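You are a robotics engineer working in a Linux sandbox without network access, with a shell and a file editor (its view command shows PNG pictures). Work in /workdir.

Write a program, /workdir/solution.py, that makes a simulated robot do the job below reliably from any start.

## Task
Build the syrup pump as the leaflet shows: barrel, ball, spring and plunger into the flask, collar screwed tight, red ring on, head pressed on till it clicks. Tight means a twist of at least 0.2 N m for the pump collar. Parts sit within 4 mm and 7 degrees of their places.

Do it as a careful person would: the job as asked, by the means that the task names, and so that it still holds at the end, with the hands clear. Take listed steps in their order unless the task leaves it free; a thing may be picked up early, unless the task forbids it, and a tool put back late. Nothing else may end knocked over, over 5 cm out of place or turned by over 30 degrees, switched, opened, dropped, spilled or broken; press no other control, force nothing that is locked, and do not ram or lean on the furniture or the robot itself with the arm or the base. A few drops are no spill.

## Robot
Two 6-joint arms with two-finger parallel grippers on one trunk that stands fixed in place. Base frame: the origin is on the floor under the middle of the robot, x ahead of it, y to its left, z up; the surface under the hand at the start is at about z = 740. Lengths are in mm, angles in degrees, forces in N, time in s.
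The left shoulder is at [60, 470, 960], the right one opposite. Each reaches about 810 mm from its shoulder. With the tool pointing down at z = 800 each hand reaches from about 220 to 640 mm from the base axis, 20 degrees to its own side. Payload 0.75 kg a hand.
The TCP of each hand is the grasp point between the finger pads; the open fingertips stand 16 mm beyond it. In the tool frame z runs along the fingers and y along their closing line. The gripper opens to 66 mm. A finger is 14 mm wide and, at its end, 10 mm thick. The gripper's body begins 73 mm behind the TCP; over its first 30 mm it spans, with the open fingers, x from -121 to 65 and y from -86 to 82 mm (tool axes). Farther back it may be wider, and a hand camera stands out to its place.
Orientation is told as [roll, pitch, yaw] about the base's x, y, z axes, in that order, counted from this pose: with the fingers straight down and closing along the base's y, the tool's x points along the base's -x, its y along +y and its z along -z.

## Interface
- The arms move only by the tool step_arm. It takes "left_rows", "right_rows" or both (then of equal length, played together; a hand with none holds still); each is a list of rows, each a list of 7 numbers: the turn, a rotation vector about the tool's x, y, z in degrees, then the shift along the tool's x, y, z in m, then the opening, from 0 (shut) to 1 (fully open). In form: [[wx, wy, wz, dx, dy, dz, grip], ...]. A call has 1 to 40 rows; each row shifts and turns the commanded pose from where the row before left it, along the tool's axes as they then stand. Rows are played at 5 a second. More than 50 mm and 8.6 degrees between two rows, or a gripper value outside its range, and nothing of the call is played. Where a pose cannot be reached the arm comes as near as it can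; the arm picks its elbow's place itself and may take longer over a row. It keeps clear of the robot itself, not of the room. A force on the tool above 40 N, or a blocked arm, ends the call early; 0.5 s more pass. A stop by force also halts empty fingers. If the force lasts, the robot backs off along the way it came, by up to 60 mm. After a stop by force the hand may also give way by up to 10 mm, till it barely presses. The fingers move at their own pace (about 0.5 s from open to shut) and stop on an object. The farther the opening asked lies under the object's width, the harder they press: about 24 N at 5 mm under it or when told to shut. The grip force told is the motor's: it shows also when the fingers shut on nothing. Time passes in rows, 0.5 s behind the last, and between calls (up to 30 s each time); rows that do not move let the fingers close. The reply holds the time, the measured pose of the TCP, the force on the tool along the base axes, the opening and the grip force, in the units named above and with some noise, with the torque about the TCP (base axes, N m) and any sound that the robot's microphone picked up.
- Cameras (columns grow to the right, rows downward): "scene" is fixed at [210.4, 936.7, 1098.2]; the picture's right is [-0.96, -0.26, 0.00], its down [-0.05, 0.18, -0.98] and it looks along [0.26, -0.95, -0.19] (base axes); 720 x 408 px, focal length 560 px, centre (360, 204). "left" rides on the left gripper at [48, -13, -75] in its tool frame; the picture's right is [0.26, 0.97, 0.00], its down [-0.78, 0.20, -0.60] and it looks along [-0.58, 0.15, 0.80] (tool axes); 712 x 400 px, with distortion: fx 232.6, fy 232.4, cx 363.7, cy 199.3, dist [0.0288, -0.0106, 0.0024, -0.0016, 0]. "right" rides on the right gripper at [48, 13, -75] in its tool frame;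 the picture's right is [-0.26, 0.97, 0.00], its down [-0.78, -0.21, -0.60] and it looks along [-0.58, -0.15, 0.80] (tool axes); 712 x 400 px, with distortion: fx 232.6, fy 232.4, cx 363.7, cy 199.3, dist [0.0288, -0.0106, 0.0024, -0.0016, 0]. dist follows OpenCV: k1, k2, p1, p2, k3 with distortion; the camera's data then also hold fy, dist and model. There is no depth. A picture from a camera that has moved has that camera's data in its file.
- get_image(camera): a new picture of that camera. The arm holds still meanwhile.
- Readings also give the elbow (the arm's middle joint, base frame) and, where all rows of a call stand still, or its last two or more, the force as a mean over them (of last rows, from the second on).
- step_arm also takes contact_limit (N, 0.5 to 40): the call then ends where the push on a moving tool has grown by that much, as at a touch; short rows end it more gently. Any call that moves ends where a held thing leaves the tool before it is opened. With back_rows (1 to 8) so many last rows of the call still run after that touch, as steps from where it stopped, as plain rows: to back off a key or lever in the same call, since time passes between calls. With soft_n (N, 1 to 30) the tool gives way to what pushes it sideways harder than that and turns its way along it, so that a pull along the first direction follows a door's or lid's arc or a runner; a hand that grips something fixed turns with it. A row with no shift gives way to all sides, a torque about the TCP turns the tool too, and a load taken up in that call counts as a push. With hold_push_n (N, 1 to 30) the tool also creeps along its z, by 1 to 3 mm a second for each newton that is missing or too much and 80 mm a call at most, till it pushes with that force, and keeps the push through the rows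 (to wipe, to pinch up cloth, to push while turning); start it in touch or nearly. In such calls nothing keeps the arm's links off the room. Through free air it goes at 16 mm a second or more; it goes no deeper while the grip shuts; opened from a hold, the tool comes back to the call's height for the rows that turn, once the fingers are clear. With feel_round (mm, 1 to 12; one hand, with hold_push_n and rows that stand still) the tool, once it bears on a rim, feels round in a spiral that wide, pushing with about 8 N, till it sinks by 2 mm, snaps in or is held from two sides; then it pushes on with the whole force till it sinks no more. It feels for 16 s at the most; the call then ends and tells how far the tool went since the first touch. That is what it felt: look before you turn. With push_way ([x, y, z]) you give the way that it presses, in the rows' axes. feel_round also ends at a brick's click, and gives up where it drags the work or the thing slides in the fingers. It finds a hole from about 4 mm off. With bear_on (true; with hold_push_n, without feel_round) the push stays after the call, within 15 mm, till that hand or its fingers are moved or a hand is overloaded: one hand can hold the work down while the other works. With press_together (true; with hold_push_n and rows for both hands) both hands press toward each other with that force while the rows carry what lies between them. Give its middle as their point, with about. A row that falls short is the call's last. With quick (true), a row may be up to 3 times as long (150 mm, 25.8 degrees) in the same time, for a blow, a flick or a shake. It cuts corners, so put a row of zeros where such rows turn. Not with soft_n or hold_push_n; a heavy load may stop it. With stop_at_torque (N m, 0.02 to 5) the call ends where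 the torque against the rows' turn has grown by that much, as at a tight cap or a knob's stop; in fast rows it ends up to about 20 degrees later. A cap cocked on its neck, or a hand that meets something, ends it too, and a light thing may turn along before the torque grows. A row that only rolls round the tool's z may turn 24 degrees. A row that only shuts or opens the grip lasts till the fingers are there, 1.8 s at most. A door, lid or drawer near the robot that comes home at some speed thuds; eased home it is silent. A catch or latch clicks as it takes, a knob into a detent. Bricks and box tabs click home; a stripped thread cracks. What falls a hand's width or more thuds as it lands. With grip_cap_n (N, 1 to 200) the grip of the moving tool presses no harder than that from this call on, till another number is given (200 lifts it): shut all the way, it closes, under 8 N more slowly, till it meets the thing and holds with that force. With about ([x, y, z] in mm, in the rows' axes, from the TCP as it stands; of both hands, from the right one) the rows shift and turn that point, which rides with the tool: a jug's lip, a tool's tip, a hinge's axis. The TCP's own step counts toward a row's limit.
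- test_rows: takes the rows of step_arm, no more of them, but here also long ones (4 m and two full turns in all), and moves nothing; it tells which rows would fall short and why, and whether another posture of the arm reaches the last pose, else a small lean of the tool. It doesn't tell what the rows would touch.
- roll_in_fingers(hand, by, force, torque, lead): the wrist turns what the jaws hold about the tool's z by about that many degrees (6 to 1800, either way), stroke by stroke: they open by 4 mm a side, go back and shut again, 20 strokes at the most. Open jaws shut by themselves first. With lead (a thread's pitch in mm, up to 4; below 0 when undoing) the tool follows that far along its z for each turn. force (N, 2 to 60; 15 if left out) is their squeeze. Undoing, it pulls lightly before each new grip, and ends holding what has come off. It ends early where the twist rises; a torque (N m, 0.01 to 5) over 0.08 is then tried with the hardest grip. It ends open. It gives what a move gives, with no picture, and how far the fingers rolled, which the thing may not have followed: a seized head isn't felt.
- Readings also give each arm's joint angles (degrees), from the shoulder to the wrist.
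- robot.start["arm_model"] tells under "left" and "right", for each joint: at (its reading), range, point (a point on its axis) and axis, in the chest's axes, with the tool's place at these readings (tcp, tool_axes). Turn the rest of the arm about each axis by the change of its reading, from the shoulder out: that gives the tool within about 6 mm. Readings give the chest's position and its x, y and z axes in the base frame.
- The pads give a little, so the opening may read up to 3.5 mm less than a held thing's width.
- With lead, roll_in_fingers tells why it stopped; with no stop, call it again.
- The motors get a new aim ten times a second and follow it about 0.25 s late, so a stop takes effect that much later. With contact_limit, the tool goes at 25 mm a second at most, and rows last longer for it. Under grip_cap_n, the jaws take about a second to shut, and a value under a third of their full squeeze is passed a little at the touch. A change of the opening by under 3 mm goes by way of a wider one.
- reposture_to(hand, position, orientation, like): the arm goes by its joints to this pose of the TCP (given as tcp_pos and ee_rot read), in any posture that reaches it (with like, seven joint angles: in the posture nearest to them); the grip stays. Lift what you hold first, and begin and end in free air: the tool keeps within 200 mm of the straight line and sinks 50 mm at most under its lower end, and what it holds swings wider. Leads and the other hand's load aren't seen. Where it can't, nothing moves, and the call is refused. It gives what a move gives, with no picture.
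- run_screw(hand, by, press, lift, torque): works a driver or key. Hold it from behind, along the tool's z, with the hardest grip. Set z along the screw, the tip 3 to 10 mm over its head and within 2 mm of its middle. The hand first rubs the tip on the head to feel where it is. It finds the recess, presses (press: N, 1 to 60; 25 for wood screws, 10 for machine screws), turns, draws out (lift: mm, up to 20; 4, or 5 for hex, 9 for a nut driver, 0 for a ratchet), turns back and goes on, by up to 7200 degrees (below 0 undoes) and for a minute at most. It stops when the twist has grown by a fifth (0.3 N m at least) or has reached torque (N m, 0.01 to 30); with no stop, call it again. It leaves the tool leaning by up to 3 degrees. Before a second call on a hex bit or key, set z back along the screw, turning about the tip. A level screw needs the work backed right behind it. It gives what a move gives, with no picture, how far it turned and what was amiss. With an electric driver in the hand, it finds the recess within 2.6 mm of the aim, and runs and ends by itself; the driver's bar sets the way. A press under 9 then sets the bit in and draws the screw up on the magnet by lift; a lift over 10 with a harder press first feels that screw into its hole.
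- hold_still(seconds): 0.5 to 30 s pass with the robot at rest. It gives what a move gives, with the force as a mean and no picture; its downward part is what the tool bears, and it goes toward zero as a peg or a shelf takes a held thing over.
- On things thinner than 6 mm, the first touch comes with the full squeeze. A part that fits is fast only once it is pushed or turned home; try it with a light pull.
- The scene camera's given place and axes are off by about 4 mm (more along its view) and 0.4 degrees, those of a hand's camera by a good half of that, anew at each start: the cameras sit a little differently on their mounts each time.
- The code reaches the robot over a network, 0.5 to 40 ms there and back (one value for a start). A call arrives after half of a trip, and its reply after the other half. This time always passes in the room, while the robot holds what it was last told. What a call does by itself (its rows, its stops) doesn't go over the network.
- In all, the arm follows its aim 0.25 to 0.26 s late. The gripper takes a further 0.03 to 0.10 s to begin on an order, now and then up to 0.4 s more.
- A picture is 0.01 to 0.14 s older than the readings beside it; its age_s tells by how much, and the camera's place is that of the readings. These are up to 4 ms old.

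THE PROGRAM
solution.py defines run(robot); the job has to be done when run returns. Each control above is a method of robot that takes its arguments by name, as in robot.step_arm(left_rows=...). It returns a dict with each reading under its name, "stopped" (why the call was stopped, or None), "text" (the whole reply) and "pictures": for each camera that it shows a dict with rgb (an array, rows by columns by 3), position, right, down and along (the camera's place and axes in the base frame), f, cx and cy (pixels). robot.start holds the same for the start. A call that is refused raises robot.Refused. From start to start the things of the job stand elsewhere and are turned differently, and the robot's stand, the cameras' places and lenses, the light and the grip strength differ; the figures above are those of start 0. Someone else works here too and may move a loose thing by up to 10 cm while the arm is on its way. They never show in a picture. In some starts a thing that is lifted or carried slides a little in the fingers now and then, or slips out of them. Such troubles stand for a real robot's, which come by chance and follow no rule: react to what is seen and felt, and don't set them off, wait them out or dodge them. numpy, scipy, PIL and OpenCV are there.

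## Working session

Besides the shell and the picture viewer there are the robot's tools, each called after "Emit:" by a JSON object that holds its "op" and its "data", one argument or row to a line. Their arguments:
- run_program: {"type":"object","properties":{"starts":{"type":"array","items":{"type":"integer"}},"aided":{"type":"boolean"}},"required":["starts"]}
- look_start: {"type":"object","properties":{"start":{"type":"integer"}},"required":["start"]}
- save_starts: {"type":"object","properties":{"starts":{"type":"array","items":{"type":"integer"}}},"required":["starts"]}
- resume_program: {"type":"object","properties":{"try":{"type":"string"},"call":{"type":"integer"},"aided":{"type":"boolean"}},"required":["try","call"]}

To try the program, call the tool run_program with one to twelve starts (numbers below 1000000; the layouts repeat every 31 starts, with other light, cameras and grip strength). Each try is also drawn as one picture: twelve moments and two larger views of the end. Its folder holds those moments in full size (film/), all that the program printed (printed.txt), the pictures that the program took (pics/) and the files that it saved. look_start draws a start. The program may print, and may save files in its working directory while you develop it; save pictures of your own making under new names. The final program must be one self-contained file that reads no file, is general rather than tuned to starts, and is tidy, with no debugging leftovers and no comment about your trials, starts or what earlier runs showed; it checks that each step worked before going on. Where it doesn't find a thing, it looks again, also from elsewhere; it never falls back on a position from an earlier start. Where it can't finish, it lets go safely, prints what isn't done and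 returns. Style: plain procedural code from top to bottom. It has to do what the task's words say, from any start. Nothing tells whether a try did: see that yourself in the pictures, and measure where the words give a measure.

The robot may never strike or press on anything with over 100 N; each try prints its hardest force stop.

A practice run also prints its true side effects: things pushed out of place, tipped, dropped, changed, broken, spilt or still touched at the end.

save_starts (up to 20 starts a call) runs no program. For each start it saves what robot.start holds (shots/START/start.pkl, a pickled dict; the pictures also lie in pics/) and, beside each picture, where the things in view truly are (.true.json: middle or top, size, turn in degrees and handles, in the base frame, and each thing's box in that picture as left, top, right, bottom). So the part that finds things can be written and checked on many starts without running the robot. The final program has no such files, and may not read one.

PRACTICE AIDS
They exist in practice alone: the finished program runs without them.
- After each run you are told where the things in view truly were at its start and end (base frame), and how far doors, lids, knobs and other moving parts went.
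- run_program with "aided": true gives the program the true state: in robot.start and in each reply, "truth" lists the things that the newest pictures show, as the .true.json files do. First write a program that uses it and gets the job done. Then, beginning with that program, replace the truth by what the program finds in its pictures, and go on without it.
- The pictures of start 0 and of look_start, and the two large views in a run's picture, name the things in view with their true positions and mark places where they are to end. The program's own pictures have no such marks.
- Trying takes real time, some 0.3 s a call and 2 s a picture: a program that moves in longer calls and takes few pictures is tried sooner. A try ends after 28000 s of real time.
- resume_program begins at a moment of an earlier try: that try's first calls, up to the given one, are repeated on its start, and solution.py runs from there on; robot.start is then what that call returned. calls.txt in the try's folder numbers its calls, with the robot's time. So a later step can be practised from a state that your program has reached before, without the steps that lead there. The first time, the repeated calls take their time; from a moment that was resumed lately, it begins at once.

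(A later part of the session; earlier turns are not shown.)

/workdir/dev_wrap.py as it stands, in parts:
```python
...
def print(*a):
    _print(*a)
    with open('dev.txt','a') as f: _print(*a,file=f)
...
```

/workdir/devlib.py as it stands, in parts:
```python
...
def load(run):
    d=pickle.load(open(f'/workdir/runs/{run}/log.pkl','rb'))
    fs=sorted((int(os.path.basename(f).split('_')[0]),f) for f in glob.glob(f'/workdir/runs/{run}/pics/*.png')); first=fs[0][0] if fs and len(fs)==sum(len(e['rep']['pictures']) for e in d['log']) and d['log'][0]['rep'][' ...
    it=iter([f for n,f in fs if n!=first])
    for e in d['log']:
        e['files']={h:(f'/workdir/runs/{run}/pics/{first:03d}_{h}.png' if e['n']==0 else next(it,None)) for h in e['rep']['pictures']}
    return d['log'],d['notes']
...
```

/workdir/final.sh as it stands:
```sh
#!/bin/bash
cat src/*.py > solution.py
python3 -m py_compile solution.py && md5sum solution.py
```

```bash
cd /workdir && grep -n -B6 -A22 "load barrel like -0.01" runs/047_start223/dev.txt | cut -c1-200
```

```text
4-[77 117s] grip left cost 5.8 gap 4.4 pinch (122, 23.5) tilt 5
5-[81 126s] settle left [-0.99  0.71  3.16]
6-[85 131s] !! step_arm None stopped in row 1 (left hand): the held thing left the tool; the commanded pose is now the measured one
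7-[86 131s] load barrel like 0.12 d [10.02 -0.15  3.06] lean 81.5>106.0 y -0.1 w 0.0 <err [-1.7 14.3 39.8] tilt 111/86>
8-[86 131s] took barrel [('left', 0.0, 25.9)]
9-[86 131s] put on barrel lean 106 angle 285 end 59
10:[93 144s] load barrel like -0.01 d [ 0.16 -1.04 -0.04] lean 106.0>105.9 y -0.1 w 0.0 <err [159.7 219.9 216.4] tilt 0/86>
11-[93 144s] pump False d [0. 0. 0.] like -0.04 
12-the flask was not where it had been
13-[147 216s] regain
14-the barrel has slipped out of the fingers
15-[149 223s] search barrel
16-[224 318s]   -> [396.86 -53.81 759.79] ax[-0.51  0.86  0.06]
17-[232 334s] sight barrel moved [ 1.04 -1.53 -0.48] ax [-0.51  0.86  0.06] like 0.53
18-[232 334s] grip left cost 5.1 gap 6.1 pinch (122, 23.5) tilt 5
19-[242 348s] load barrel like 0.50 d [ 0.16 -0.02 -0.39] lean 81.6>81.4 y -0.1 w 21.8 <err [-1.6  1.2  0.3] tilt 87/87>
20-[242 348s] took barrel [('left', 21.8, 33.0)]
21-[242 348s] put on barrel lean 81 angle 255 end 41
22-[248 359s] load barrel like 0.53 d [-0.09 -0.   -0.  ] lean 81.4>81.4 y -0.0 w 21.8 <err [-3.6  1.9  0.8] tilt 0/0>
23-[248 359s] pump True d [ 0.16 -1.97 -0.53] like 0.55 
24-[259 378s] load barrel like 0.31 d [-1.21 -0.14 -0.61] lean 81.4>81.8 y 0.2 w 21.6 <err [-1.8  3.2  1.8] tilt 1/0>
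25-[259 378s] let go barrel held at [ 1.09  1.67 25.34] F [-5.9, 1.1, 3.2]
26-[269 388s] pump True d [ 0.85 -0.31  0.86] like 0.45 
27-[269 388s] on pump barrel True at [ 0.08  1.37 15.83] tilt 0.4 yaw -0.0 like 0.57 <true d[-1.  0.] low 15.0 tilt 0 relyaw 0>
28-the barrel is in place
29-[269 388s] == add ball
30-[276 401s] sight ball moved [ 0.2  -0.43 -2.3 ] ax [-0. -0.  1.] like 0.49
31-[276 401s] grip left cost 2.4 gap 25.1 pinch (6, 12) tilt 10
32-[280 408s] settle left [ 0.96 -1.09  0.48]
```

```bash
cd /workdir && ./final.sh && cp solution.py tmp/final_A.py && grep -n -i "truth\|pickle\|open(\|dev\b\|TODO" solution.py | head
```

```text
4166078215506f39b5ff8bbb58d3e225  solution.py
```

Emit:
{"op": "run_program", "data": {
  "starts": [2000,2001,2002,2003,2004,2005,2006,2007,2008,2009,2010,2011],
  "aided": false
}}

```text
start 2000: the program ran to its end; ended at 273 s after 169 calls; force stops 22, the hardest at 54 N; side effects: none; picture: runs/059_start2000/film.png
truly, at the start (base frame, mm): syrup flask middle [403.0, 142.0, 815.0], turned -151.0 degrees; pump barrel middle [559.0, -286.0, 752.0], turned 150.0 degrees; valve ball middle [359.0, -107.0, 754.0], turned -61.0 degrees; pump spring middle [414.0, -177.0, 763.0], turned 38.0 degrees; pump plunger middle [480.0, -180.0, 785.0], turned -90.0 degrees; portion ring middle [301.0, -68.0, 754.0], turned 51.0 degrees; pump collar middle [311.0, -180.0, 758.0], turned -34.0 degrees; pump head middle [471.0, -7.0, 754.0], turned 82.0 degrees; pump parts board middle [375.0, -185.0, 766.0], turned -90.0 degrees; pump leaflet middle [668.0, 75.0, 873.0], turned -90.0 degrees
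truly, at the end (base frame, mm): syrup flask middle [327.0, 99.0, 815.0], turned -96.0 degrees; pump barrel middle [345.0, 23.0, 752.0], turned -71.0 degrees; valve ball middle [359.0, -107.0, 754.0], turned -61.0 degrees; pump spring middle [414.0, -177.0, 763.0], turned 38.0 degrees; pump plunger middle [480.0, -180.0, 785.0], turned -90.0 degrees; portion ring middle [301.0, -68.0, 754.0], turned 51.0 degrees; pump collar middle [311.0, -180.0, 758.0], turned -34.0 degrees; pump head middle [471.0, -7.0, 754.0], turned 82.0 degrees; pump parts board middle [375.0, -185.0, 766.0], turned -90.0 degrees
manded pose is now the measured one
the left arm was stopped on its way: stopped in row 5 (left hand): the force on the tool passed its limit at 50 N (the readings are from after the stop); the commanded pose is now the measured one
the left arm was stopped on its way: stopped in row 5 (left hand): the force on the tool passed its limit at 50 N (the readings are from after the stop); the commanded pose is now the measured one
the left arm was stopped on its way: stopped in row 5 (left hand): the force on the tool passed its limit at 48 N (the readings are from after the stop); the commanded pose is now the measured one
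the left arm was stopped on its way: stopped in row 5 (left hand): the force on the tool passed its limit at 49 N (the readings are from after the stop); the commanded pose is now the measured one
the left arm was stopped on its way: stopped in row 5 (left hand): the force on the tool passed its limit at 46 N (the readings are from after the stop); the commanded pose is now the measured one
the left arm was stopped on its way: stopped in row 5 (left hand): the force on the tool passed its limit at 47 N (the readings are from after the stop); the commanded pose is now the measured one
the left arm was stopped on its way: stopped in row 5 (left hand): the force on the tool passed its limit at 46 N (the readings are from after the stop); the commanded pose is now the measured one
the left arm was stopped on its way: stopped in row 5 (left hand): the force on the tool passed its limit at 46 N (the readings are from after the stop); the commanded pose is now the measured one
the left arm was stopped on its way: stopped in row 5 (left hand): the force on the tool passed its limit at 45 N (the readings are from after the stop); the commanded pose is now the measured one
the left arm was stopped on its way: stopped in row 5 (left hand): the force on the tool passed its limit at 48 N (the readings are from after the stop); the commanded pose is now the measured one
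the left arm was stopped on its way: stopped in row 5 (left hand): the force on the tool passed its limit at 44 N (the readings are from after the stop); the commanded pose is now the measured one
the left arm was stopped on its way: stopped in row 5 (left hand): the force on the tool passed its limit at 44 N (the readings are from after the stop); the commanded pose is now the measured one
Not done: barrel, ball, spring, plunger, collar, ring, head, because the barrel could not be put on

start 2001: the program ran to its end; ended at 883 s after 652 calls; force stops 0; side effects: none; picture: runs/059_start2001/film.png
truly, at the start (base frame, mm): syrup flask middle [434.0, 287.0, 815.0], turned -47.0 degrees; pump barrel middle [442.0, -216.0, 752.0], turned -104.0 degrees; valve ball middle [282.0, -33.0, 754.0], turned -117.0 degrees; pump spring middle [323.0, -192.0, 747.0], turned -11.0 degrees; pump plunger middle [530.0, -30.0, 785.0], turned -90.0 degrees; portion ring middle [362.0, 175.0, 746.0], turned -132.0 degrees; pump collar middle [553.0, 252.0, 750.0], turned -155.0 degrees; pump head middle [467.0, -37.0, 762.0], turned -36.0 degrees; pump parts board middle [425.0, -35.0, 766.0], turned -90.0 degrees
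truly, at the end (base frame, mm): syrup flask middle [434.0, 287.0, 815.0], turned -48.0 degrees; pump plunger middle [434.0, 287.0, 906.0], turned -128.0 degrees; portion ring middle [434.0, 287.0, 903.0], turned -74.0 degrees; pump collar middle [434.0, 287.0, 886.0], turned -134.0 degrees; pump head middle [419.0, 273.0, 945.0], turned -48.0 degrees
the barrel is in place
the ball is in place
the fingers missed the spring
the spring is in place
the plunger is in place
the collar is in place
the ring is in place
the head is in place

start 2002: the program ran to its end; ended at 913 s after 652 calls; force stops 0; side effects: none; picture: runs/059_start2002/film.png
truly, at the start (base frame, mm): syrup flask middle [466.0, 270.0, 815.0], turned 148.0 degrees; pump barrel middle [481.0, 24.0, 760.0], turned -5.0 degrees; valve ball middle [524.0, -197.0, 754.0], turned -38.0 degrees; pump spring middle [373.0, -131.0, 763.0], turned -50.0 degrees; pump plunger middle [530.0, -80.0, 785.0], turned -90.0 degrees; portion ring middle [454.0, 168.0, 746.0], turned -2.0 degrees; pump collar middle [472.0, -99.0, 758.0], turned -99.0 degrees; pump head middle [472.0, -281.0, 754.0], turned 107.0 degrees; pump parts board middle [425.0, -85.0, 766.0], turned -90.0 degrees; pump leaflet middle [698.0, 166.0, 873.0], turned -90.0 degrees
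truly, at the end (base frame, mm): syrup flask middle [465.0, 271.0, 815.0], turned 147.0 degrees; pump plunger middle [465.0, 271.0, 906.0], turned -120.0 degrees; portion ring middle [465.0, 271.0, 903.0], turned 48.0 degrees; pump collar middle [465.0, 271.0, 886.0], turned -65.0 degrees; pump head middle [476.0, 288.0, 945.0], turned 148.0 degrees
the barrel is in place
the ball is in place
the spring is in place
the plunger is in place
the collar is in place
the ring is in place
the fingers missed the head
the head is in place

start 2003: the program ran to its end; ended at 1014 s after 730 calls; force stops 0; side effects: none; picture: runs/059_start2003/film.png
truly, at the start (base frame, mm): syrup flask middle [404.0, 99.0, 815.0], turned 3.0 degrees; pump barrel middle [477.0, -53.0, 760.0], turned 70.0 degrees; valve ball middle [370.0, -193.0, 754.0], turned 81.0 degrees; pump spring middle [305.0, -353.0, 755.0], turned 38.0 degrees; pump plunger middle [480.0, -180.0, 785.0], turned -90.0 degrees; portion ring middle [307.0, 91.0, 746.0], turned -116.0 degrees; pump collar middle [307.0, -6.0, 750.0], turned 99.0 degrees; pump head middle [367.0, -259.0, 762.0], turned 94.0 degrees; pump parts board middle [375.0, -185.0, 766.0], turned -90.0 degrees; pump leaflet middle [661.0, 54.0, 873.0], turned -91.0 degrees
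truly, at the end (base frame, mm): syrup flask middle [402.0, 98.0, 815.0], turned 1.0 degrees; pump plunger middle [403.0, 98.0, 906.0], turned 116.0 degrees; portion ring middle [402.0, 99.0, 903.0], turned 152.0 degrees; pump collar middle [402.0, 98.0, 886.0], turned 116.0 degrees; pump head middle [405.0, 79.0, 944.0], turned 4.0 degrees; scrap tray middle [435.0, 660.0, 755.0], turned -90.0 degrees; pump parts board middle [375.0, -185.0, 766.0], turned -90.0 degrees
the right arm was stopped on its way: stopped in row 8 (right hand): the held thing left the tool; the commanded pose is now the measured one
the barrel has slipped out of the fingers
the barrel is in place
the ball is in place
the spring is in place
the plunger is in place
the collar is in place
the ring is in place
the head is in place

start 2004: the program ran to its end; ended at 897 s after 674 calls; force stops 0; side effects: none; picture: runs/059_start2004/film.png
truly, at the start (base frame, mm): syrup flask middle [357.0, 158.0, 815.0], turned -34.0 degrees; pump barrel middle [477.0, -185.0, 760.0], turned 16.0 degrees; valve ball middle [458.0, -308.0, 746.0], turned 66.0 degrees; pump spring middle [302.0, -264.0, 763.0], turned 122.0 degrees; pump plunger middle [530.0, -130.0, 785.0], turned -90.0 degrees; portion ring middle [455.0, 92.0, 746.0], turned -49.0 degrees; pump collar middle [623.0, -123.0, 750.0], turned 83.0 degrees; pump head middle [515.0, -52.0, 762.0], turned -121.0 degrees; pump parts board middle [425.0, -135.0, 766.0], turned -90.0 degrees; pump leaflet middle [699.0, 135.0, 873.0], turned -90.0 degrees
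truly, at the end (base frame, mm): syrup flask middle [356.0, 158.0, 815.0], turned -34.0 degrees; pump plunger middle [356.0, 158.0, 906.0], turned 25.0 degrees; portion ring middle [356.0, 158.0, 903.0], turned -95.0 degrees; pump collar middle [356.0, 158.0, 886.0], turned 164.0 degrees; pump head middle [344.0, 142.0, 944.0], turned -34.0 degrees; scrap tray middle [485.0, 710.0, 755.0], turned -90.0 degrees
the barrel is in place
the ball is in place
the spring is in place
the plunger is in place
the collar is in place
the ring is in place
the head is in place

start 2005: the program ran to its end; ended at 1026 s after 738 calls; force stops 0; side effects: none; picture: runs/059_start2005/film.png
truly, at the start (base frame, mm): syrup flask middle [375.0, 120.0, 815.0], turned 96.0 degrees; pump barrel middle [342.0, -365.0, 760.0], turned -52.0 degrees; pump spring middle [377.0, -297.0, 763.0], turned -51.0 degrees; pump plunger middle [516.0, -243.0, 785.0], turned -91.0 degrees; portion ring middle [371.0, -43.0, 746.0], turned 165.0 degrees; pump collar middle [667.0, -314.0, 750.0], turned -145.0 degrees; pump head middle [453.0, -2.0, 754.0], turned -75.0 degrees; pump parts board middle [411.0, -245.0, 766.0], turned -91.0 degrees; pump leaflet middle [690.0, 141.0, 873.0], turned -91.0 degrees
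truly, at the end (base frame, mm): syrup flask middle [471.0, 132.0, 815.0], turned 93.0 degrees; pump plunger middle [472.0, 132.0, 906.0], turned -177.0 degrees; portion ring middle [472.0, 132.0, 903.0], turned 180.0 degrees; pump collar middle [471.0, 132.0, 886.0], turned -97.0 degrees; pump head middle [493.0, 132.0, 944.0], turned 94.0 degrees; scrap tray middle [485.0, 610.0, 755.0], turned -90.0 degrees; pump parts board middle [411.0, -245.0, 766.0], turned -91.0 degrees
the flask was not where it had been
the barrel is in place
the ball is in place
the spring is in place
the plunger is in place
the collar is in place
the ring is in place
the head is in place

start 2006: the program ran to its end; ended at 923 s after 690 calls; force stops 0; side effects: none; picture: runs/059_start2006/film.png
truly, at the start (base frame, mm): syrup flask middle [392.0, 208.0, 815.0], turned 156.0 degrees; pump barrel middle [544.0, -181.0, 760.0], turned -101.0 degrees; valve ball middle [484.0, -261.0, 754.0], turned 21.0 degrees; pump spring middle [552.0, -93.0, 763.0], turned 148.0 degrees; pump plunger middle [517.0, -126.0, 785.0], turned -93.0 degrees; portion ring middle [360.0, -6.0, 754.0], turned -157.0 degrees; pump collar middle [461.0, -308.0, 750.0], turned 6.0 degrees; pump head middle [677.0, -150.0, 754.0], turned 1.0 degrees; pump parts board middle [412.0, -126.0, 766.0], turned -93.0 degrees; pump leaflet middle [703.0, 140.0, 873.0], turned -93.0 degrees
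truly, at the end (base frame, mm): syrup flask middle [392.0, 208.0, 815.0], turned 155.0 degrees; pump plunger middle [391.0, 209.0, 906.0], turned 2.0 degrees; portion ring middle [391.0, 209.0, 903.0], turned -143.0 degrees; pump collar middle [392.0, 208.0, 886.0], turned 11.0 degrees; pump head middle [399.0, 227.0, 945.0], turned 154.0 degrees; scrap tray middle [485.0, 710.0, 755.0], turned -90.0 degrees
the barrel is in place
the ball is in place
the spring is in place
the plunger is in place
the collar is in place
the ring is in place
the head is in place

start 2007: the program ran to its end; ended at 930 s after 665 calls; force stops 0; side effects: none; picture: runs/059_start2007/film.png
truly, at the start (base frame, mm): syrup flask middle [381.0, 134.0, 815.0], turned 107.0 degrees; pump barrel middle [626.0, -60.0, 752.0], turned 45.0 degrees; valve ball middle [301.0, -205.0, 754.0], turned -46.0 degrees; pump spring middle [506.0, -61.0, 763.0], turned 85.0 degrees; pump plunger middle [521.0, -97.0, 785.0], turned -88.0 degrees; portion ring middle [509.0, 148.0, 746.0], turned -75.0 degrees; pump collar middle [540.0, 30.0, 758.0], turned 133.0 degrees; pump head middle [542.0, -205.0, 762.0], turned -30.0 degrees; pump parts board middle [416.0, -105.0, 766.0], turned -88.0 degrees
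truly, at the end (base frame, mm): syrup flask middle [381.0, 134.0, 815.0], turned 106.0 degrees; pump plunger middle [381.0, 135.0, 906.0], turned 51.0 degrees; portion ring middle [381.0, 134.0, 903.0], turned -89.0 degrees; pump collar middle [381.0, 134.0, 886.0], turned 122.0 degrees; pump head middle [400.0, 140.0, 945.0], turned 107.0 degrees
the barrel is in place
the ball is in place
the spring is in place
the plunger is in place
the collar is in place
the ring is in place
the head is in place

start 2008: the program ran to its end; ended at 810 s after 616 calls; force stops 0; side effects: none; picture: runs/059_start2008/film.png
truly, at the start (base frame, mm): syrup flask middle [350.0, 299.0, 815.0], turned 158.0 degrees; pump barrel middle [563.0, -46.0, 754.0], turned 64.0 degrees; valve ball middle [307.0, -143.0, 754.0], turned 6.0 degrees; pump spring middle [523.0, 40.0, 763.0], turned 142.0 degrees; pump plunger middle [480.0, -30.0, 785.0], turned -90.0 degrees; portion ring middle [427.0, 182.0, 746.0], turned 119.0 degrees; pump collar middle [509.0, -139.0, 758.0], turned -104.0 degrees; pump head middle [389.0, -40.0, 762.0], turned 95.0 degrees; pump parts board middle [375.0, -35.0, 766.0], turned -90.0 degrees; pump leaflet middle [604.0, 326.0, 873.0], turned -90.0 degrees
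truly, at the end (base frame, mm): syrup flask middle [350.0, 299.0, 815.0], turned 157.0 degrees; pump plunger middle [350.0, 300.0, 906.0], turned -18.0 degrees; portion ring middle [350.0, 300.0, 903.0], turned 132.0 degrees; pump collar middle [350.0, 299.0, 886.0], turned 1.0 degrees; pump head middle [358.0, 319.0, 945.0], turned 156.0 degrees; pump leaflet middle [604.0, 326.0, 873.0], turned -90.0 degrees
the barrel is in place
the ball is in place
the spring is in place
the plunger is in place
the collar is in place
the ring is in place
the head is not where it was
the head is in place

start 2009: the program ran to its end; ended at 833 s after 623 calls; force stops 0; side effects: none; picture: runs/059_start2009/film.png
truly, at the start (base frame, mm): syrup flask middle [555.0, 287.0, 815.0], turned -52.0 degrees; pump barrel middle [575.0, -140.0, 760.0], turned 22.0 degrees; valve ball middle [381.0, 4.0, 754.0], turned 118.0 degrees; pump spring middle [423.0, -44.0, 763.0], turned 96.0 degrees; pump plunger middle [578.0, -28.0, 785.0], turned -87.0 degrees; portion ring middle [455.0, 89.0, 754.0], turned -170.0 degrees; pump collar middle [498.0, -136.0, 758.0], turned -51.0 degrees; pump head middle [549.0, 128.0, 751.0], turned 125.0 degrees; pump parts board middle [473.0, -38.0, 766.0], turned -87.0 degrees
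truly, at the end (base frame, mm): syrup flask middle [555.0, 287.0, 815.0], turned -53.0 degrees; pump plunger middle [556.0, 286.0, 906.0], turned -171.0 degrees; portion ring middle [556.0, 287.0, 903.0], turned -139.0 degrees; pump collar middle [555.0, 287.0, 886.0], turned -6.0 degrees; pump head middle [542.0, 273.0, 945.0], turned -51.0 degrees
the barrel is in place
the ball is in place
the spring is in place
the plunger is in place
the collar did not go on
the collar has shifted in the fingers
the collar is in place
the ring is in place
the head is in place

start 2010: the program ran to its end; ended at 939 s after 698 calls; force stops 0; side effects: none; picture: runs/059_start2010/film.png
truly, at the start (base frame, mm): syrup flask middle [407.0, 158.0, 815.0], turned -160.0 degrees; pump barrel middle [453.0, -82.0, 760.0], turned 131.0 degrees; valve ball middle [258.0, -161.0, 754.0], turned -25.0 degrees; pump spring middle [319.0, -176.0, 763.0], turned 148.0 degrees; pump plunger middle [480.0, -130.0, 785.0], turned -90.0 degrees; portion ring middle [317.0, -22.0, 754.0], turned 74.0 degrees; pump collar middle [418.0, 53.0, 750.0], turned 169.0 degrees; pump head middle [392.0, -231.0, 762.0], turned 102.0 degrees; pump parts board middle [375.0, -135.0, 766.0], turned -90.0 degrees; pump leaflet middle [654.0, 197.0, 873.0], turned -92.0 degrees
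truly, at the end (base frame, mm): syrup flask middle [406.0, 158.0, 815.0], turned -163.0 degrees; portion ring middle [405.0, 159.0, 903.0], turned 89.0 degrees; pump collar middle [406.0, 158.0, 886.0], turned 158.0 degrees; pump head middle [400.0, 179.0, 945.0], turned -163.0 degrees; scrap tray middle [435.0, 710.0, 755.0], turned -90.0 degrees
the left hand is empty
the barrel has slipped out of the fingers
the barrel is in place
the ball is in place
the spring is in place
the plunger is in place
the collar is in place
the ring is in place
the head is in place

start 2011: the program ran to its end; ended at 922 s after 700 calls; force stops 0; side effects: none; picture: runs/059_start2011/film.png
truly, at the start (base frame, mm): syrup flask middle [367.0, 241.0, 815.0], turned 119.0 degrees; pump barrel middle [538.0, 106.0, 752.0], turned -24.0 degrees; valve ball middle [401.0, -269.0, 754.0], turned -44.0 degrees; pump spring middle [256.0, -269.0, 747.0], turned 88.0 degrees; pump plunger middle [539.0, -151.0, 785.0], turned -89.0 degrees; portion ring middle [431.0, 104.0, 746.0], turned 106.0 degrees; pump collar middle [590.0, -143.0, 758.0], turned 40.0 degrees; pump head middle [349.0, 101.0, 754.0], turned -53.0 degrees; pump parts board middle [434.0, -158.0, 766.0], turned -89.0 degrees
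truly, at the end (base frame, mm): syrup flask middle [366.0, 242.0, 815.0], turned 117.0 degrees; pump plunger middle [365.0, 243.0, 906.0], turned 55.0 degrees; portion ring middle [365.0, 242.0, 903.0], turned 112.0 degrees; pump collar middle [366.0, 242.0, 886.0], turned 102.0 degrees; pump head middle [383.0, 252.0, 944.0], turned 117.0 degrees; scrap tray middle [485.0, 710.0, 755.0], turned -90.0 degrees
the left arm was stopped on its way: stopped in row 9 (left hand): the held thing left the tool; the commanded pose is now the measured one
the barrel has slipped out of the fingers
the barrel is in place
the ball is in place
the spring is in place
the plunger is in place
the collar is in place
the ring is in place
the head is in place
```

```bash
cd /workdir; head -8 runs/059_start2000/printed.txt | cut -c1-220; sed -n 70,170p runs/059_start2000/calls.txt | tr '\n' ';' ; ls runs/059_start2000 runs/059_start2000/pics runs/059_start2000/film | tr '\n' ' '; cat tmp/pp.py
```

```text
the left arm was stopped on its way: stopped in row 15 (left hand): the force on the tool passed its limit at 40 N (the readings are from after the stop); the commanded pose is now the measured one
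the left arm was stopped on its way: stopped in row 5 (left hand): the force on the tool passed its limit at 54 N (the readings are from after the stop); the commanded pose is now the measured one
the left arm was stopped on its way: stopped in row 5 (left hand): the force on the tool passed its limit at 49 N (the readings are from after the stop); the commanded pose is now the measured one
the left arm was stopped on its way: stopped in row 5 (left hand): the force on the tool passed its limit at 50 N (the readings are from after the stop); the commanded pose is now the measured one
the left arm was stopped on its way: stopped in row 5 (left hand): the force on the tool passed its limit at 48 N (the readings are from after the stop); the commanded pose is now the measured one
the left arm was stopped on its way: stopped in row 5 (left hand): the force on the tool passed its limit at 49 N (the readings are from after the stop); the commanded pose is now the measured one
the left arm was stopped on its way: stopped in row 5 (left hand): the force on the tool passed its limit at 46 N (the readings are from after the stop); the commanded pose is now the measured one
the left arm was stopped on its way: stopped in row 5 (left hand): the force on the tool passed its limit at 51 N (the readings are from after the stop); the commanded pose is now the measured one
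70 79.8 s step_arm;71 109.1 s step_arm;72 113.7 s step_arm;73 114.5 s step_arm;74 114.5 s get_image;75 116.1 s step_arm;76 116.8 s step_arm;77 116.9 s get_image;78 120.4 s step_arm;79 121.8 s step_arm;80 123.5 s step_arm;81 124.3 s step_arm;82 125.0 s step_arm;83 126.4 s step_arm;84 127.5 s step_arm;85 129.3 s step_arm;86 130.0 s step_arm;87 130.1 s get_image;88 132.5 s reposture_to;89 139.9 s step_arm;90 140.7 s step_arm;91 140.7 s get_image;92 142.5 s step_arm;93 143.2 s step_arm;94 144.0 s step_arm;95 144.8 s step_arm;96 146.7 s step_arm;97 147.4 s step_arm;98 148.6 s step_arm;99 150.8 s step_arm;100 155.9 s step_arm;101 156.9 s step_arm;102 161.1 s step_arm;103 163.8 s step_arm;104 164.7 s reposture_to;105 166.2 s step_arm;106 168.9 s step_arm;107 169.9 s reposture_to;108 171.3 s step_arm;109 173.7 s step_arm;110 174.8 s reposture_to;111 176.2 s step_arm;112 178.6 s step_arm;113 179.6 s reposture_to;114 181.0 s step_arm;115 183.4 s step_arm;116 184.4 s reposture_to;117 185.9 s step_arm;118 188.5 s step_arm;119 189.5 s reposture_to;120 191.0 s step_arm;121 193.4 s step_arm;122 194.4 s reposture_to;123 195.8 s step_arm;124 198.2 s step_arm;125 199.2 s reposture_to;126 200.6 s step_arm;127 202.9 s step_arm;128 204.0 s reposture_to;129 205.5 s step_arm;130 208.5 s step_arm;131 209.6 s reposture_to;132 211.1 s step_arm;133 213.4 s step_arm;134 214.5 s reposture_to;135 215.9 s step_arm;136 218.9 s step_arm;137 219.8 s reposture_to;138 221.3 s step_arm;139 223.7 s step_arm;140 224.7 s reposture_to;141 226.2 s step_arm;142 229.5 s step_arm;143 230.5 s reposture_to;144 232.0 s step_arm;145 234.8 s step_arm;146 235.8 s reposture_to;147 237.3 s step_arm;148 239.7 s step_arm;149 240.7 s reposture_to;150 242.1 s step_arm;151 244.5 s step_arm;152 245.4 s reposture_to;153 246.9 s step_arm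;154 249.2 s step_arm;155 250.2 s reposture_to;156 251.6 s step_arm;157 254.0 s step_arm;158 255.0 s reposture_to;159 256.4 s step_arm;160 258.9 s step_arm;161 259.9 s reposture_to;162 261.4 s step_arm;163 263.7 s step_arm;164 264.7 s reposture_to;165 266.2 s step_arm;166 266.9 s reposture_to;167 270.9 s step_arm;168 271.6 s reposture_to;169 273.4 s step_arm;runs/059_start2000: calls.txt film film.png pics printed.txt solution.py  runs/059_start2000/film: 00_0s.png 01_16s.png 02_35s.png 03_47s.png 04_65s.png 05_109s.png 06_130s.png 07_156s.png 08_183s.png 09_204s.png 10_242s.png 11_273s.png  runs/059_start2000/pics: 000_left.json 000_left.png 000_right.json 000_right.png 000_scene.json 000_scene.png 010_left.json 010_left.png 013_left.json 013_left.png 017_left.json 017_left.png 020_left.json 020_left.png 024_left.json 024_left.png 027_left.json 027_left.png 031_left.json 031_left.png 035_left.json 035_left.png 039_left.json 039_left.png 042_left.json 042_left.png 049_right.json 049_right.png 053_right.json 053_right.png 056_right.json 056_right.png 060_right.json 060_right.png 063_right.json 063_right.png 067_right.json 067_right.png 072_right.json 072_right.png 075_right.json 075_right.png 079_right.json 079_right.png 082_right.json 082_right.png 088_right.json 088_right.png 092_right.json 092_right.png 103_right.json 103_right.png 109_right.json 109_right.png import sys,glob,os,json,cv2,numpy as np
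run=sys.argv[1]; a,b=int(sys.argv[2]),int(sys.argv[3]); cols=int(sys.argv[4]) if len(sys.argv)>4 else 3
calls=[int(l.split()[0]) for l in open(f'/workdir/runs/{run}/calls.txt') if 'get_image' in l]
fs=sorted((int(os.path.basename(f).split('_')[0]),f) for f in glob.glob(f'/workdir/runs/{run}/pics/*.png'))
fs=[f for n,f in fs if n!=fs[0][0]]
print(len(calls),len(fs))
ims=[]
for c,f in zip(calls,fs):
    if a<=c<=b:
        im=cv2.imread(f)[::-1,::-1].copy(); im=(255*(im/255.)**.7).astype(np.uint8)
        cv2.putText(im,f'{c} {os.path.basename(f)}',(3,16),0,.6,(0,255,255),1); ims.append(im); print(c,os.path.basename(f),json.load(open(f[:-3]+'json'))['position'])
while len(ims)%cols: ims.append(0*ims[0])
cv2.imwrite('/workdir/tmp/a.png',np.vstack([np.hstack(ims[k:k+cols]) for k in range(0,len(ims),cols)]))
```

View /workdir/runs/059_start2000/film.png

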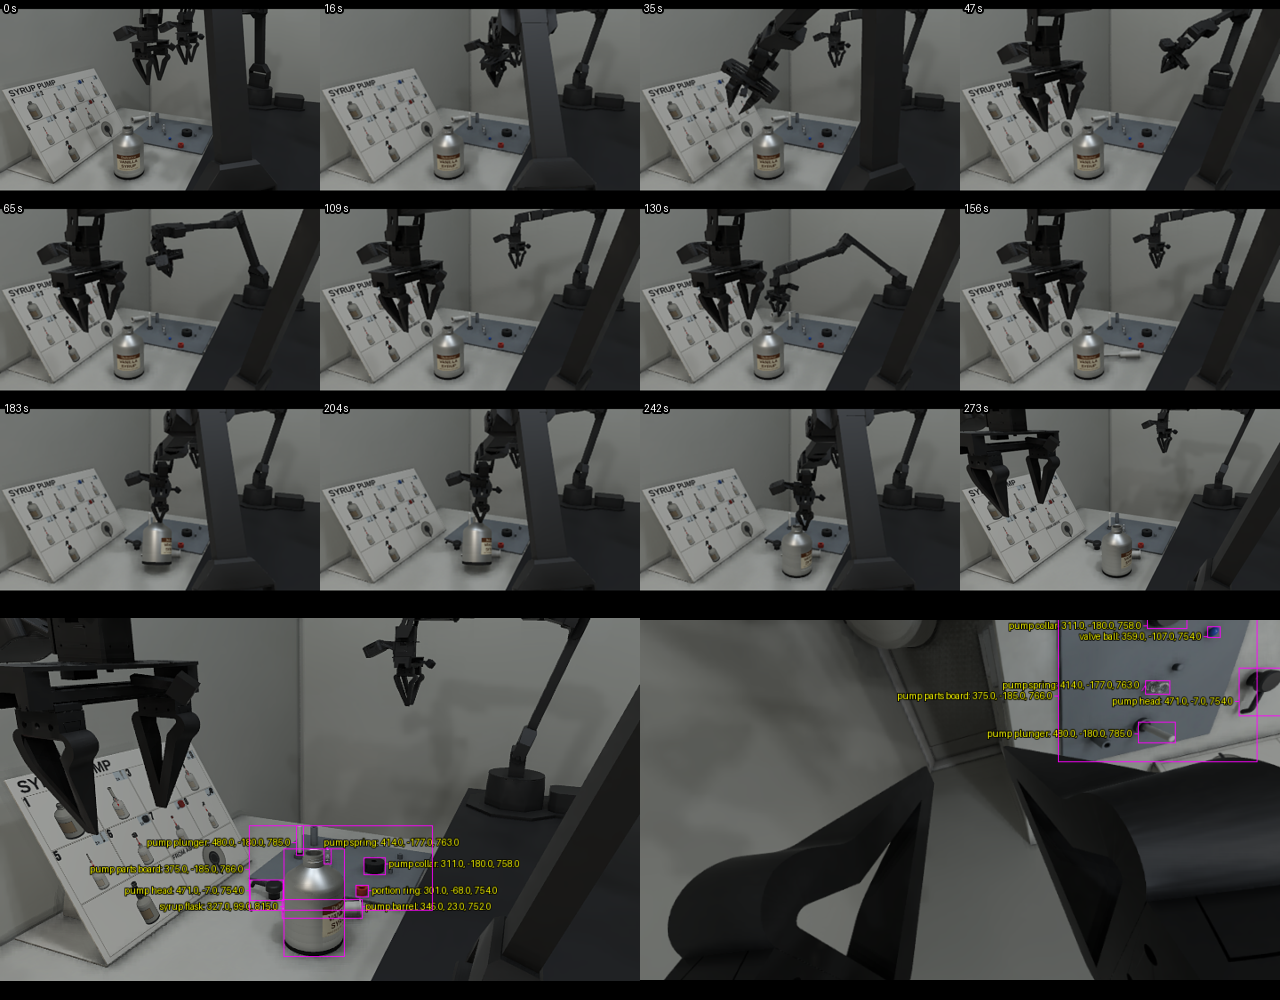

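```bash
cd /workdir && python3 - <<'EOF'
import cv2,numpy as np
ims=[cv2.imread(f'runs/059_start2000/film/{n}.png') for n in ('07_156s','08_183s','10_242s','11_273s')]
print(ims[0].shape)
ims=[(255*(i/255.)**.7).astype(np.uint8) for i in ims]
cv2.imwrite('tmp/a.png',np.vstack([np.hstack(ims[:2]),np.hstack(ims[2:])]))
EOF
python3 - <<'EOF'
import pickle,glob,numpy as np
for f in sorted(glob.glob('/workdir/runs/0[3-5]*_start*/log.pkl')):
    try: d=pickle.load(open(f,'rb'))
    except Exception as e: continue
    last={}
    for e in d['log']:
        for t in e['rep'].get('truth') or []:
            if t['name']=='syrup flask':
                c=np.array(t['centre'],float)
                if 'c' in last and np.linalg.norm(c-last['c'])>12:
                    print(f.split('/')[3],'calls',last['n'],e['n'],'t',last['t'],e['rep']['time'],last['c'],c-last['c'],'yaw',last['y'],t['yaw'],'L',e['rep']['left_tcp_pos'],e['rep']['left_grip_width'])
                last=dict(c=c,n=e['n'],y=t['yaw'],t=e['rep']['time'])
EOF
```

```text
(400, 640, 3)Traceback (most recent call last):
  File "<stdin>", line 12, in <module>
KeyError: 'time'
```

View /workdir/tmp/a.png

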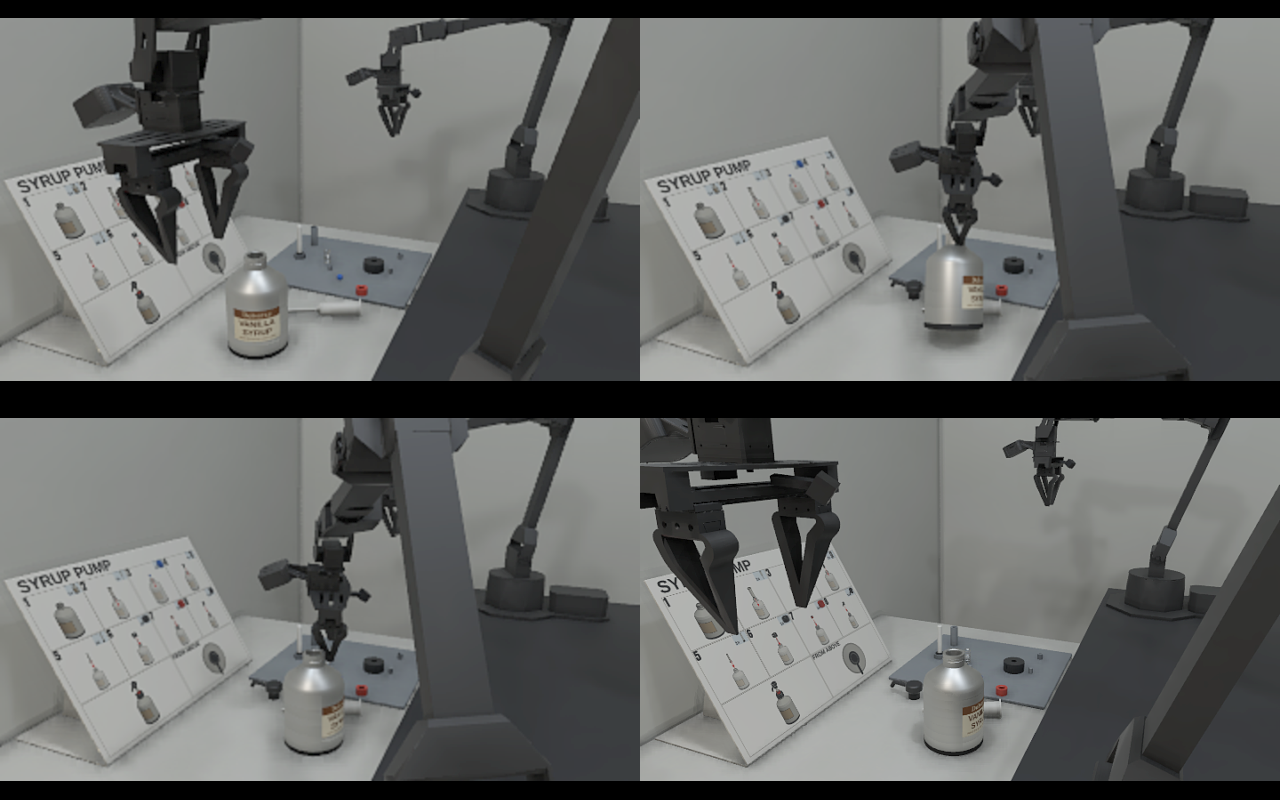

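```bash
cd /workdir && cat > tmp/moves.py <<'EOF'
import pickle,glob,numpy as np,sys
np.set_printoptions(precision=0,suppress=True)
for f in sorted(glob.glob('/workdir/runs/0[3-6]*_start*/log.pkl')):
    try: d=pickle.load(open(f,'rb'))
    except Exception as e: continue
    last={}; tm=0; L=None
    for e in d['log']:
        tm=e['rep'].get('time',tm); L=e['rep'].get('left_tcp_pos',L)
        for t in e['rep'].get('truth') or []:
            if t['name']=='syrup flask':
                c=np.array(t['centre'],float)
                if 'c' in last and np.linalg.norm(c-last['c'])>12:
                    print(f.split('/')[3],'calls',last['n'],e['n'],'t',last['t'],tm,last['c'],c-last['c'],'yaw',last['y'],t['yaw'],'L',np.array(last['L']),np.array(L))
                last=dict(c=c,n=e['n'],y=t['yaw'],t=tm,L=L)
EOF
python3 tmp/moves.py; cat src/20_camera.py
```

```text
032_start92 calls 51 52 t 94.3 100.2 [513. 212. 815.] [25. 61.  0.] yaw 180.0 179.0 L [ 332.  383. 1014.] [501.  81. 864.]
033_start121 calls 73 74 t 130.8 137.7 [347. 151. 815.] [-91. -29.   0.] yaw -157.0 -153.0 L [ 332.  382. 1014.] [300. -92. 816.]
033_start92 calls 51 52 t 94.3 101.1 [513. 212. 815.] [-13.  88.   0.] yaw 180.0 176.0 L [ 332.  383. 1014.] [464. 146. 865.]
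035_start148 calls 78 79 t 147.5 151.1 [350. 299. 815.] [-75.  19.   0.] yaw 158.0 159.0 L [ 332.  383. 1015.] [291.  57. 815.]
047_start213 calls 71 72 t 109.8 113.4 [367. 241. 815.] [ 70. -67.   7.] yaw 119.0 123.0 L [ 330.  382. 1014.] [488.  82. 806.]
047_start213 calls 74 75 t 114.2 115.8 [437. 180. 821.] [10.  5. -6.] yaw 132.0 134.0 L [488.  82. 806.] [556. 104. 804.]
047_start223 calls 71 72 t 110.2 114.4 [528. 140. 815.] [-19.  55.   0.] yaw -31.0 -29.0 L [ 332.  383. 1014.] [360. -48. 816.]
048_start241 calls 98 99 t 160.8 164.7 [350. 299. 815.] [-31.  76.   0.] yaw 158.0 156.0 L [ 331.  383. 1014.] [289. -17. 815.]
052_start254 calls 71 72 t 110.5 114.8 [528. 140. 815.] [22. 57.  0.] yaw -31.0 -29.0 L [ 332.  383. 1014.] [358. -48. 816.]
056_start275 calls 71 72 t 108.2 112.0 [367. 241. 815.] [-73.   2.   0.] yaw 119.0 125.0 L [ 331.  381. 1014.] [493.  66. 804.]

# ---------------------------------------------------------------- the hand cameras

LEFT_CAMERA_PLACE = np.array([47.8, -12.7, -74.85])
LEFT_CAMERA_AXES = Rotation.from_matrix(np.array([[0.2558, 0.9667, 0.0], [-0.776, 0.2054, -0.5965],
                                                  [-0.5766, 0.1526, 0.8026]]).T).as_matrix()
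PACKING = 8000


def camera_in_tool(hand):
    mirror = np.array([1, SIDE[hand], 1])
    axes = mirror[:, None] * LEFT_CAMERA_AXES * [SIDE[hand], 1, 1]
    mount = STATE[hand]["mount"]
    return LEFT_CAMERA_PLACE * mirror + mount[:3], turn(mount[3:]) @ axes


def camera_pose(hand, q):
    place, axes = true_pose(hand, q)
    offset, twist = camera_in_tool(hand)
    return place + axes @ offset, axes @ twist


def project(view, points, pose=None):
    place, axes = view["pose"] if pose is None else pose
    lens = view["lens"]
    seen = (np.asarray(points, float) - place) @ axes
    depth = np.maximum(seen[..., 2], 0.01)
    x, y = seen[..., 0] / depth, seen[..., 1] / depth
    k1, k2, p1, p2 = lens["dist"][:4]
    r2 = np.minimum(x * x + y * y, 4.2)
    gain = 1 + k1 * r2 + k2 * r2 * r2
    near = r2 < 4.2
    return np.stack([lens["f"] * (x * gain + near * (2 * p1 * x * y + p2 * (r2 + 2 * x * x))) + lens["cx"],
                     lens["fy"] * (y * gain + near * (p1 * (r2 + 2 * y * y) + 2 * p2 * x * y)) + lens["cy"]], -1)


def rays(view, pixels):
    """Directions of pixels in the camera's own axes."""
    lens = view["lens"]
    pixels = np.asarray(pixels, float)
    a, b = (pixels[..., 0] - lens["cx"]) / lens["f"], (pixels[..., 1] - lens["cy"]) / lens["fy"]
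    k1, k2, p1, p2 = lens["dist"][:4]
    x, y = a, b
    for _ in range(8):
        r2 = np.minimum(x * x + y * y, 4.2)
        gain = 1 + k1 * r2 + k2 * r2 * r2
        x, y = (a - 2 * p1 * x * y - p2 * (r2 + 2 * x * x)) / gain, (b - p1 * (r2 + 2 * y * y) - 2 * p2 * x * y) / gain
    return np.stack([x, y, np.ones_like(x)], -1)


def on_plane(pose, directions, height):
    d = directions @ pose[1].T
    return pose[0] + d * ((height - pose[0][2]) / np.minimum(d[..., 2], -1e-3))[..., None]


def packed(image):
    """A picture with values between -4 and 4, in a form that takes little memory."""
    return np.round(image * PACKING).astype(np.int16)


def sample(image, pixels):
    """The picture's values at these pixels; zero outside it."""
    flat = np.clip(np.asarray(pixels, np.float32).reshape(-1, 2), -9999, 9999)
    padded = np.zeros(((len(flat) // 1024 + 1) * 1024, 2), np.float32)
    padded[:len(flat)] = flat
    values = cv2.remap(image, padded.reshape(-1, 1024, 2), None, cv2.INTER_LINEAR, borderMode=cv2.BORDER_CONSTANT)
    values = values.astype(np.float32) / (PACKING if image.dtype == np.int16 else 1)
    return values.reshape((-1,) + image.shape[2:])[:len(flat)].reshape(np.shape(pixels)[:-1] + image.shape[2:])


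def blur(image, sigma):
    return cv2.GaussianBlur(image.astype(np.float32), (0, 0), sigma)


def make_view(hand, picture):
    arm = STATE[hand]
    return {"hand": hand, "rgb": np.array(picture["rgb"], np.uint8), "q": arm["q"].copy(), "width": arm["width"],
            "lens": {key: picture[key] for key in ("f", "fy", "cx", "cy", "dist")}, "pose": camera_pose(hand, arm["q"]),
            "load": solids_of(arm["holds"], arm["in_hand"]) if arm["holds"] else []}


def blank_view(hand):
    """What the hand's camera could see as the fingers stand, in the tool's axes and with no picture."""
    view = make_view(hand, STATE[hand]["first picture"])
    free_of_fingers(view)
    return dict(view, pose=camera_in_tool(hand))


def look(hand):
    """A new view from the hand, once the arm has stopped swinging."""
    play(hand, [STATE[hand]["command"]])
    return make_view(hand, STATE["robot"].get_image(camera=hand)["pictures"][hand])


# One finger in the tool's axes, y counted from its pad: the corners of the tip, and the far ends of the
# two long edges that the camera sees. FINGER_PIECES are convex pieces that together cover the finger.
FINGER_EDGES = np.array([[8.77, 0.33, 17.34], [-1.13, -0.08, 16.29], [20.04, 26.13, -39.86], [-28.84, 7.68, -60.23]])
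FINGER_PIECES = [np.vstack([FINGER_EDGES, [19, 8, -60]]),
                 np.array([[17.2 + 10.5 * np.cos(a), y, -49 + 10.5 * np.sin(a)]
                           for a in np.radians(np.arange(-90, 91, 30)) for y in (6.5, 27.5)]),
                 np.array([[x, y, z] for x, z in ((19.7, -48), (19.7, -75), (-29, -60), (-29, -72)) for y in (7, 27.5)])]


def on_finger(points, width, side):
    return (points + [0, width / 2, 0]) * [1, side, 1]


def fill_hull(mask, pixels, value):
    corners = cv2.convexHull(np.clip(pixels * 16, -60000, 60000).astype(np.int32))
    cv2.fillConvexPoly(mask, corners, value, shift=4)


def blot_out(mask, view, points, pose):
    """Sets the mask to zero where a camera at this pose sees the hull of the points."""
    points = points[(points - pose[0]) @ pose[1][:, 2] > 15]
    if len(points) > 2:
        fill_hull(mask, project(view, points, pose), 0)


def blot_out_solids(mask, view, solids, pose):
    for profile, frame in solids:
        rings = carry(frame, profile[:, :1, None] * circle(16) + profile[:, 1:, None] * UP)
        for pair in zip(rings, np.roll(rings, -1, 0)):
            blot_out(mask, view, np.vstack(pair), pose)


def free_of_fingers(view):
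    """1 where the picture shows something other than the hand's own fingers and what they hold."""
    if "free" not in view:
        mask, pose = np.ones(view["rgb"].shape[:2], np.uint8), camera_in_tool(view["hand"])
        for side in (-1, 1):
            for piece in FINGER_PIECES:
                fill_hull(mask, project(view, on_finger(piece, view["width"], side), pose), 0)
        blot_out_solids(mask, view, view["load"], pose)
        view["free"] = cv2.erode(mask, np.ones((7, 7)), borderValue=1)
    return view["free"]


def table_colour(view):
    if "white" not in view:
        rows, columns = view["rgb"].shape[:2]
        grid = np.stack(np.meshgrid(np.arange(4, columns, 8), np.arange(4, rows, 8)), -1).reshape(-1, 2)
        x, y, _ = on_plane(view["pose"], rays(view, grid), TABLE_Z).T
        free = sample(free_of_fingers(view), grid) > 0.5
        table = free & (x > 240) & (x < 740) & (y > -400) & (y < 480)
        colours = sample(view["rgb"], grid[table if table.sum() > 60 else free])
        light = colours.sum(1)
        low, high = np.percentile(light, [82, 96])
        view["white"] = np.median(colours[(light >= low) & (light <= high)], 0) + 0.1
    return view["white"]


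def whitened(view):
    return view["rgb"] / table_colour(view)


def step_along(image, pixels, normals, reach, sign=1):
    """Looks along each normal for the steepest rise (sign -1: fall, 0: either). Returns offsets and heights."""
    spots = np.arange(-reach - 1.5, reach + 1.6, 0.5)
    values = sample(image, pixels[:, None] + normals[:, None] * spots[None, :, None])
    rise = values[:, 4:] - values[:, :-4]
    if rise.ndim == 3:
        rise = np.linalg.norm(rise, axis=2) / np.sqrt(3)
    else:
        sign = np.broadcast_to(sign, len(pixels))[:, None]
        rise = np.where(sign == 0, abs(rise), rise * sign)
    rows = np.arange(len(pixels))
    best = (rise[:, 1:-1] * (1 - 0.4 * (spots[3:-3] / reach) ** 2)).argmax(1) + 1
    before, peak, after = rise[rows, best - 1], rise[rows, best], rise[rows, best + 1]
    fine = np.clip(0.25 * (before - after) / np.minimum(before - 2 * peak + after, -1e-6), -0.5, 0.5)
    return spots[best + 2] + fine, np.where((peak >= before) & (peak >= after), peak, 0)


def normals_of(view, points, tangents, pose=None):
    pixels = project(view, points, pose)
    along = unit(project(view, points + 0.1 * tangents, pose) - pixels)
    return pixels, np.column_stack([-along[:, 1], along[:, 0]])
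```

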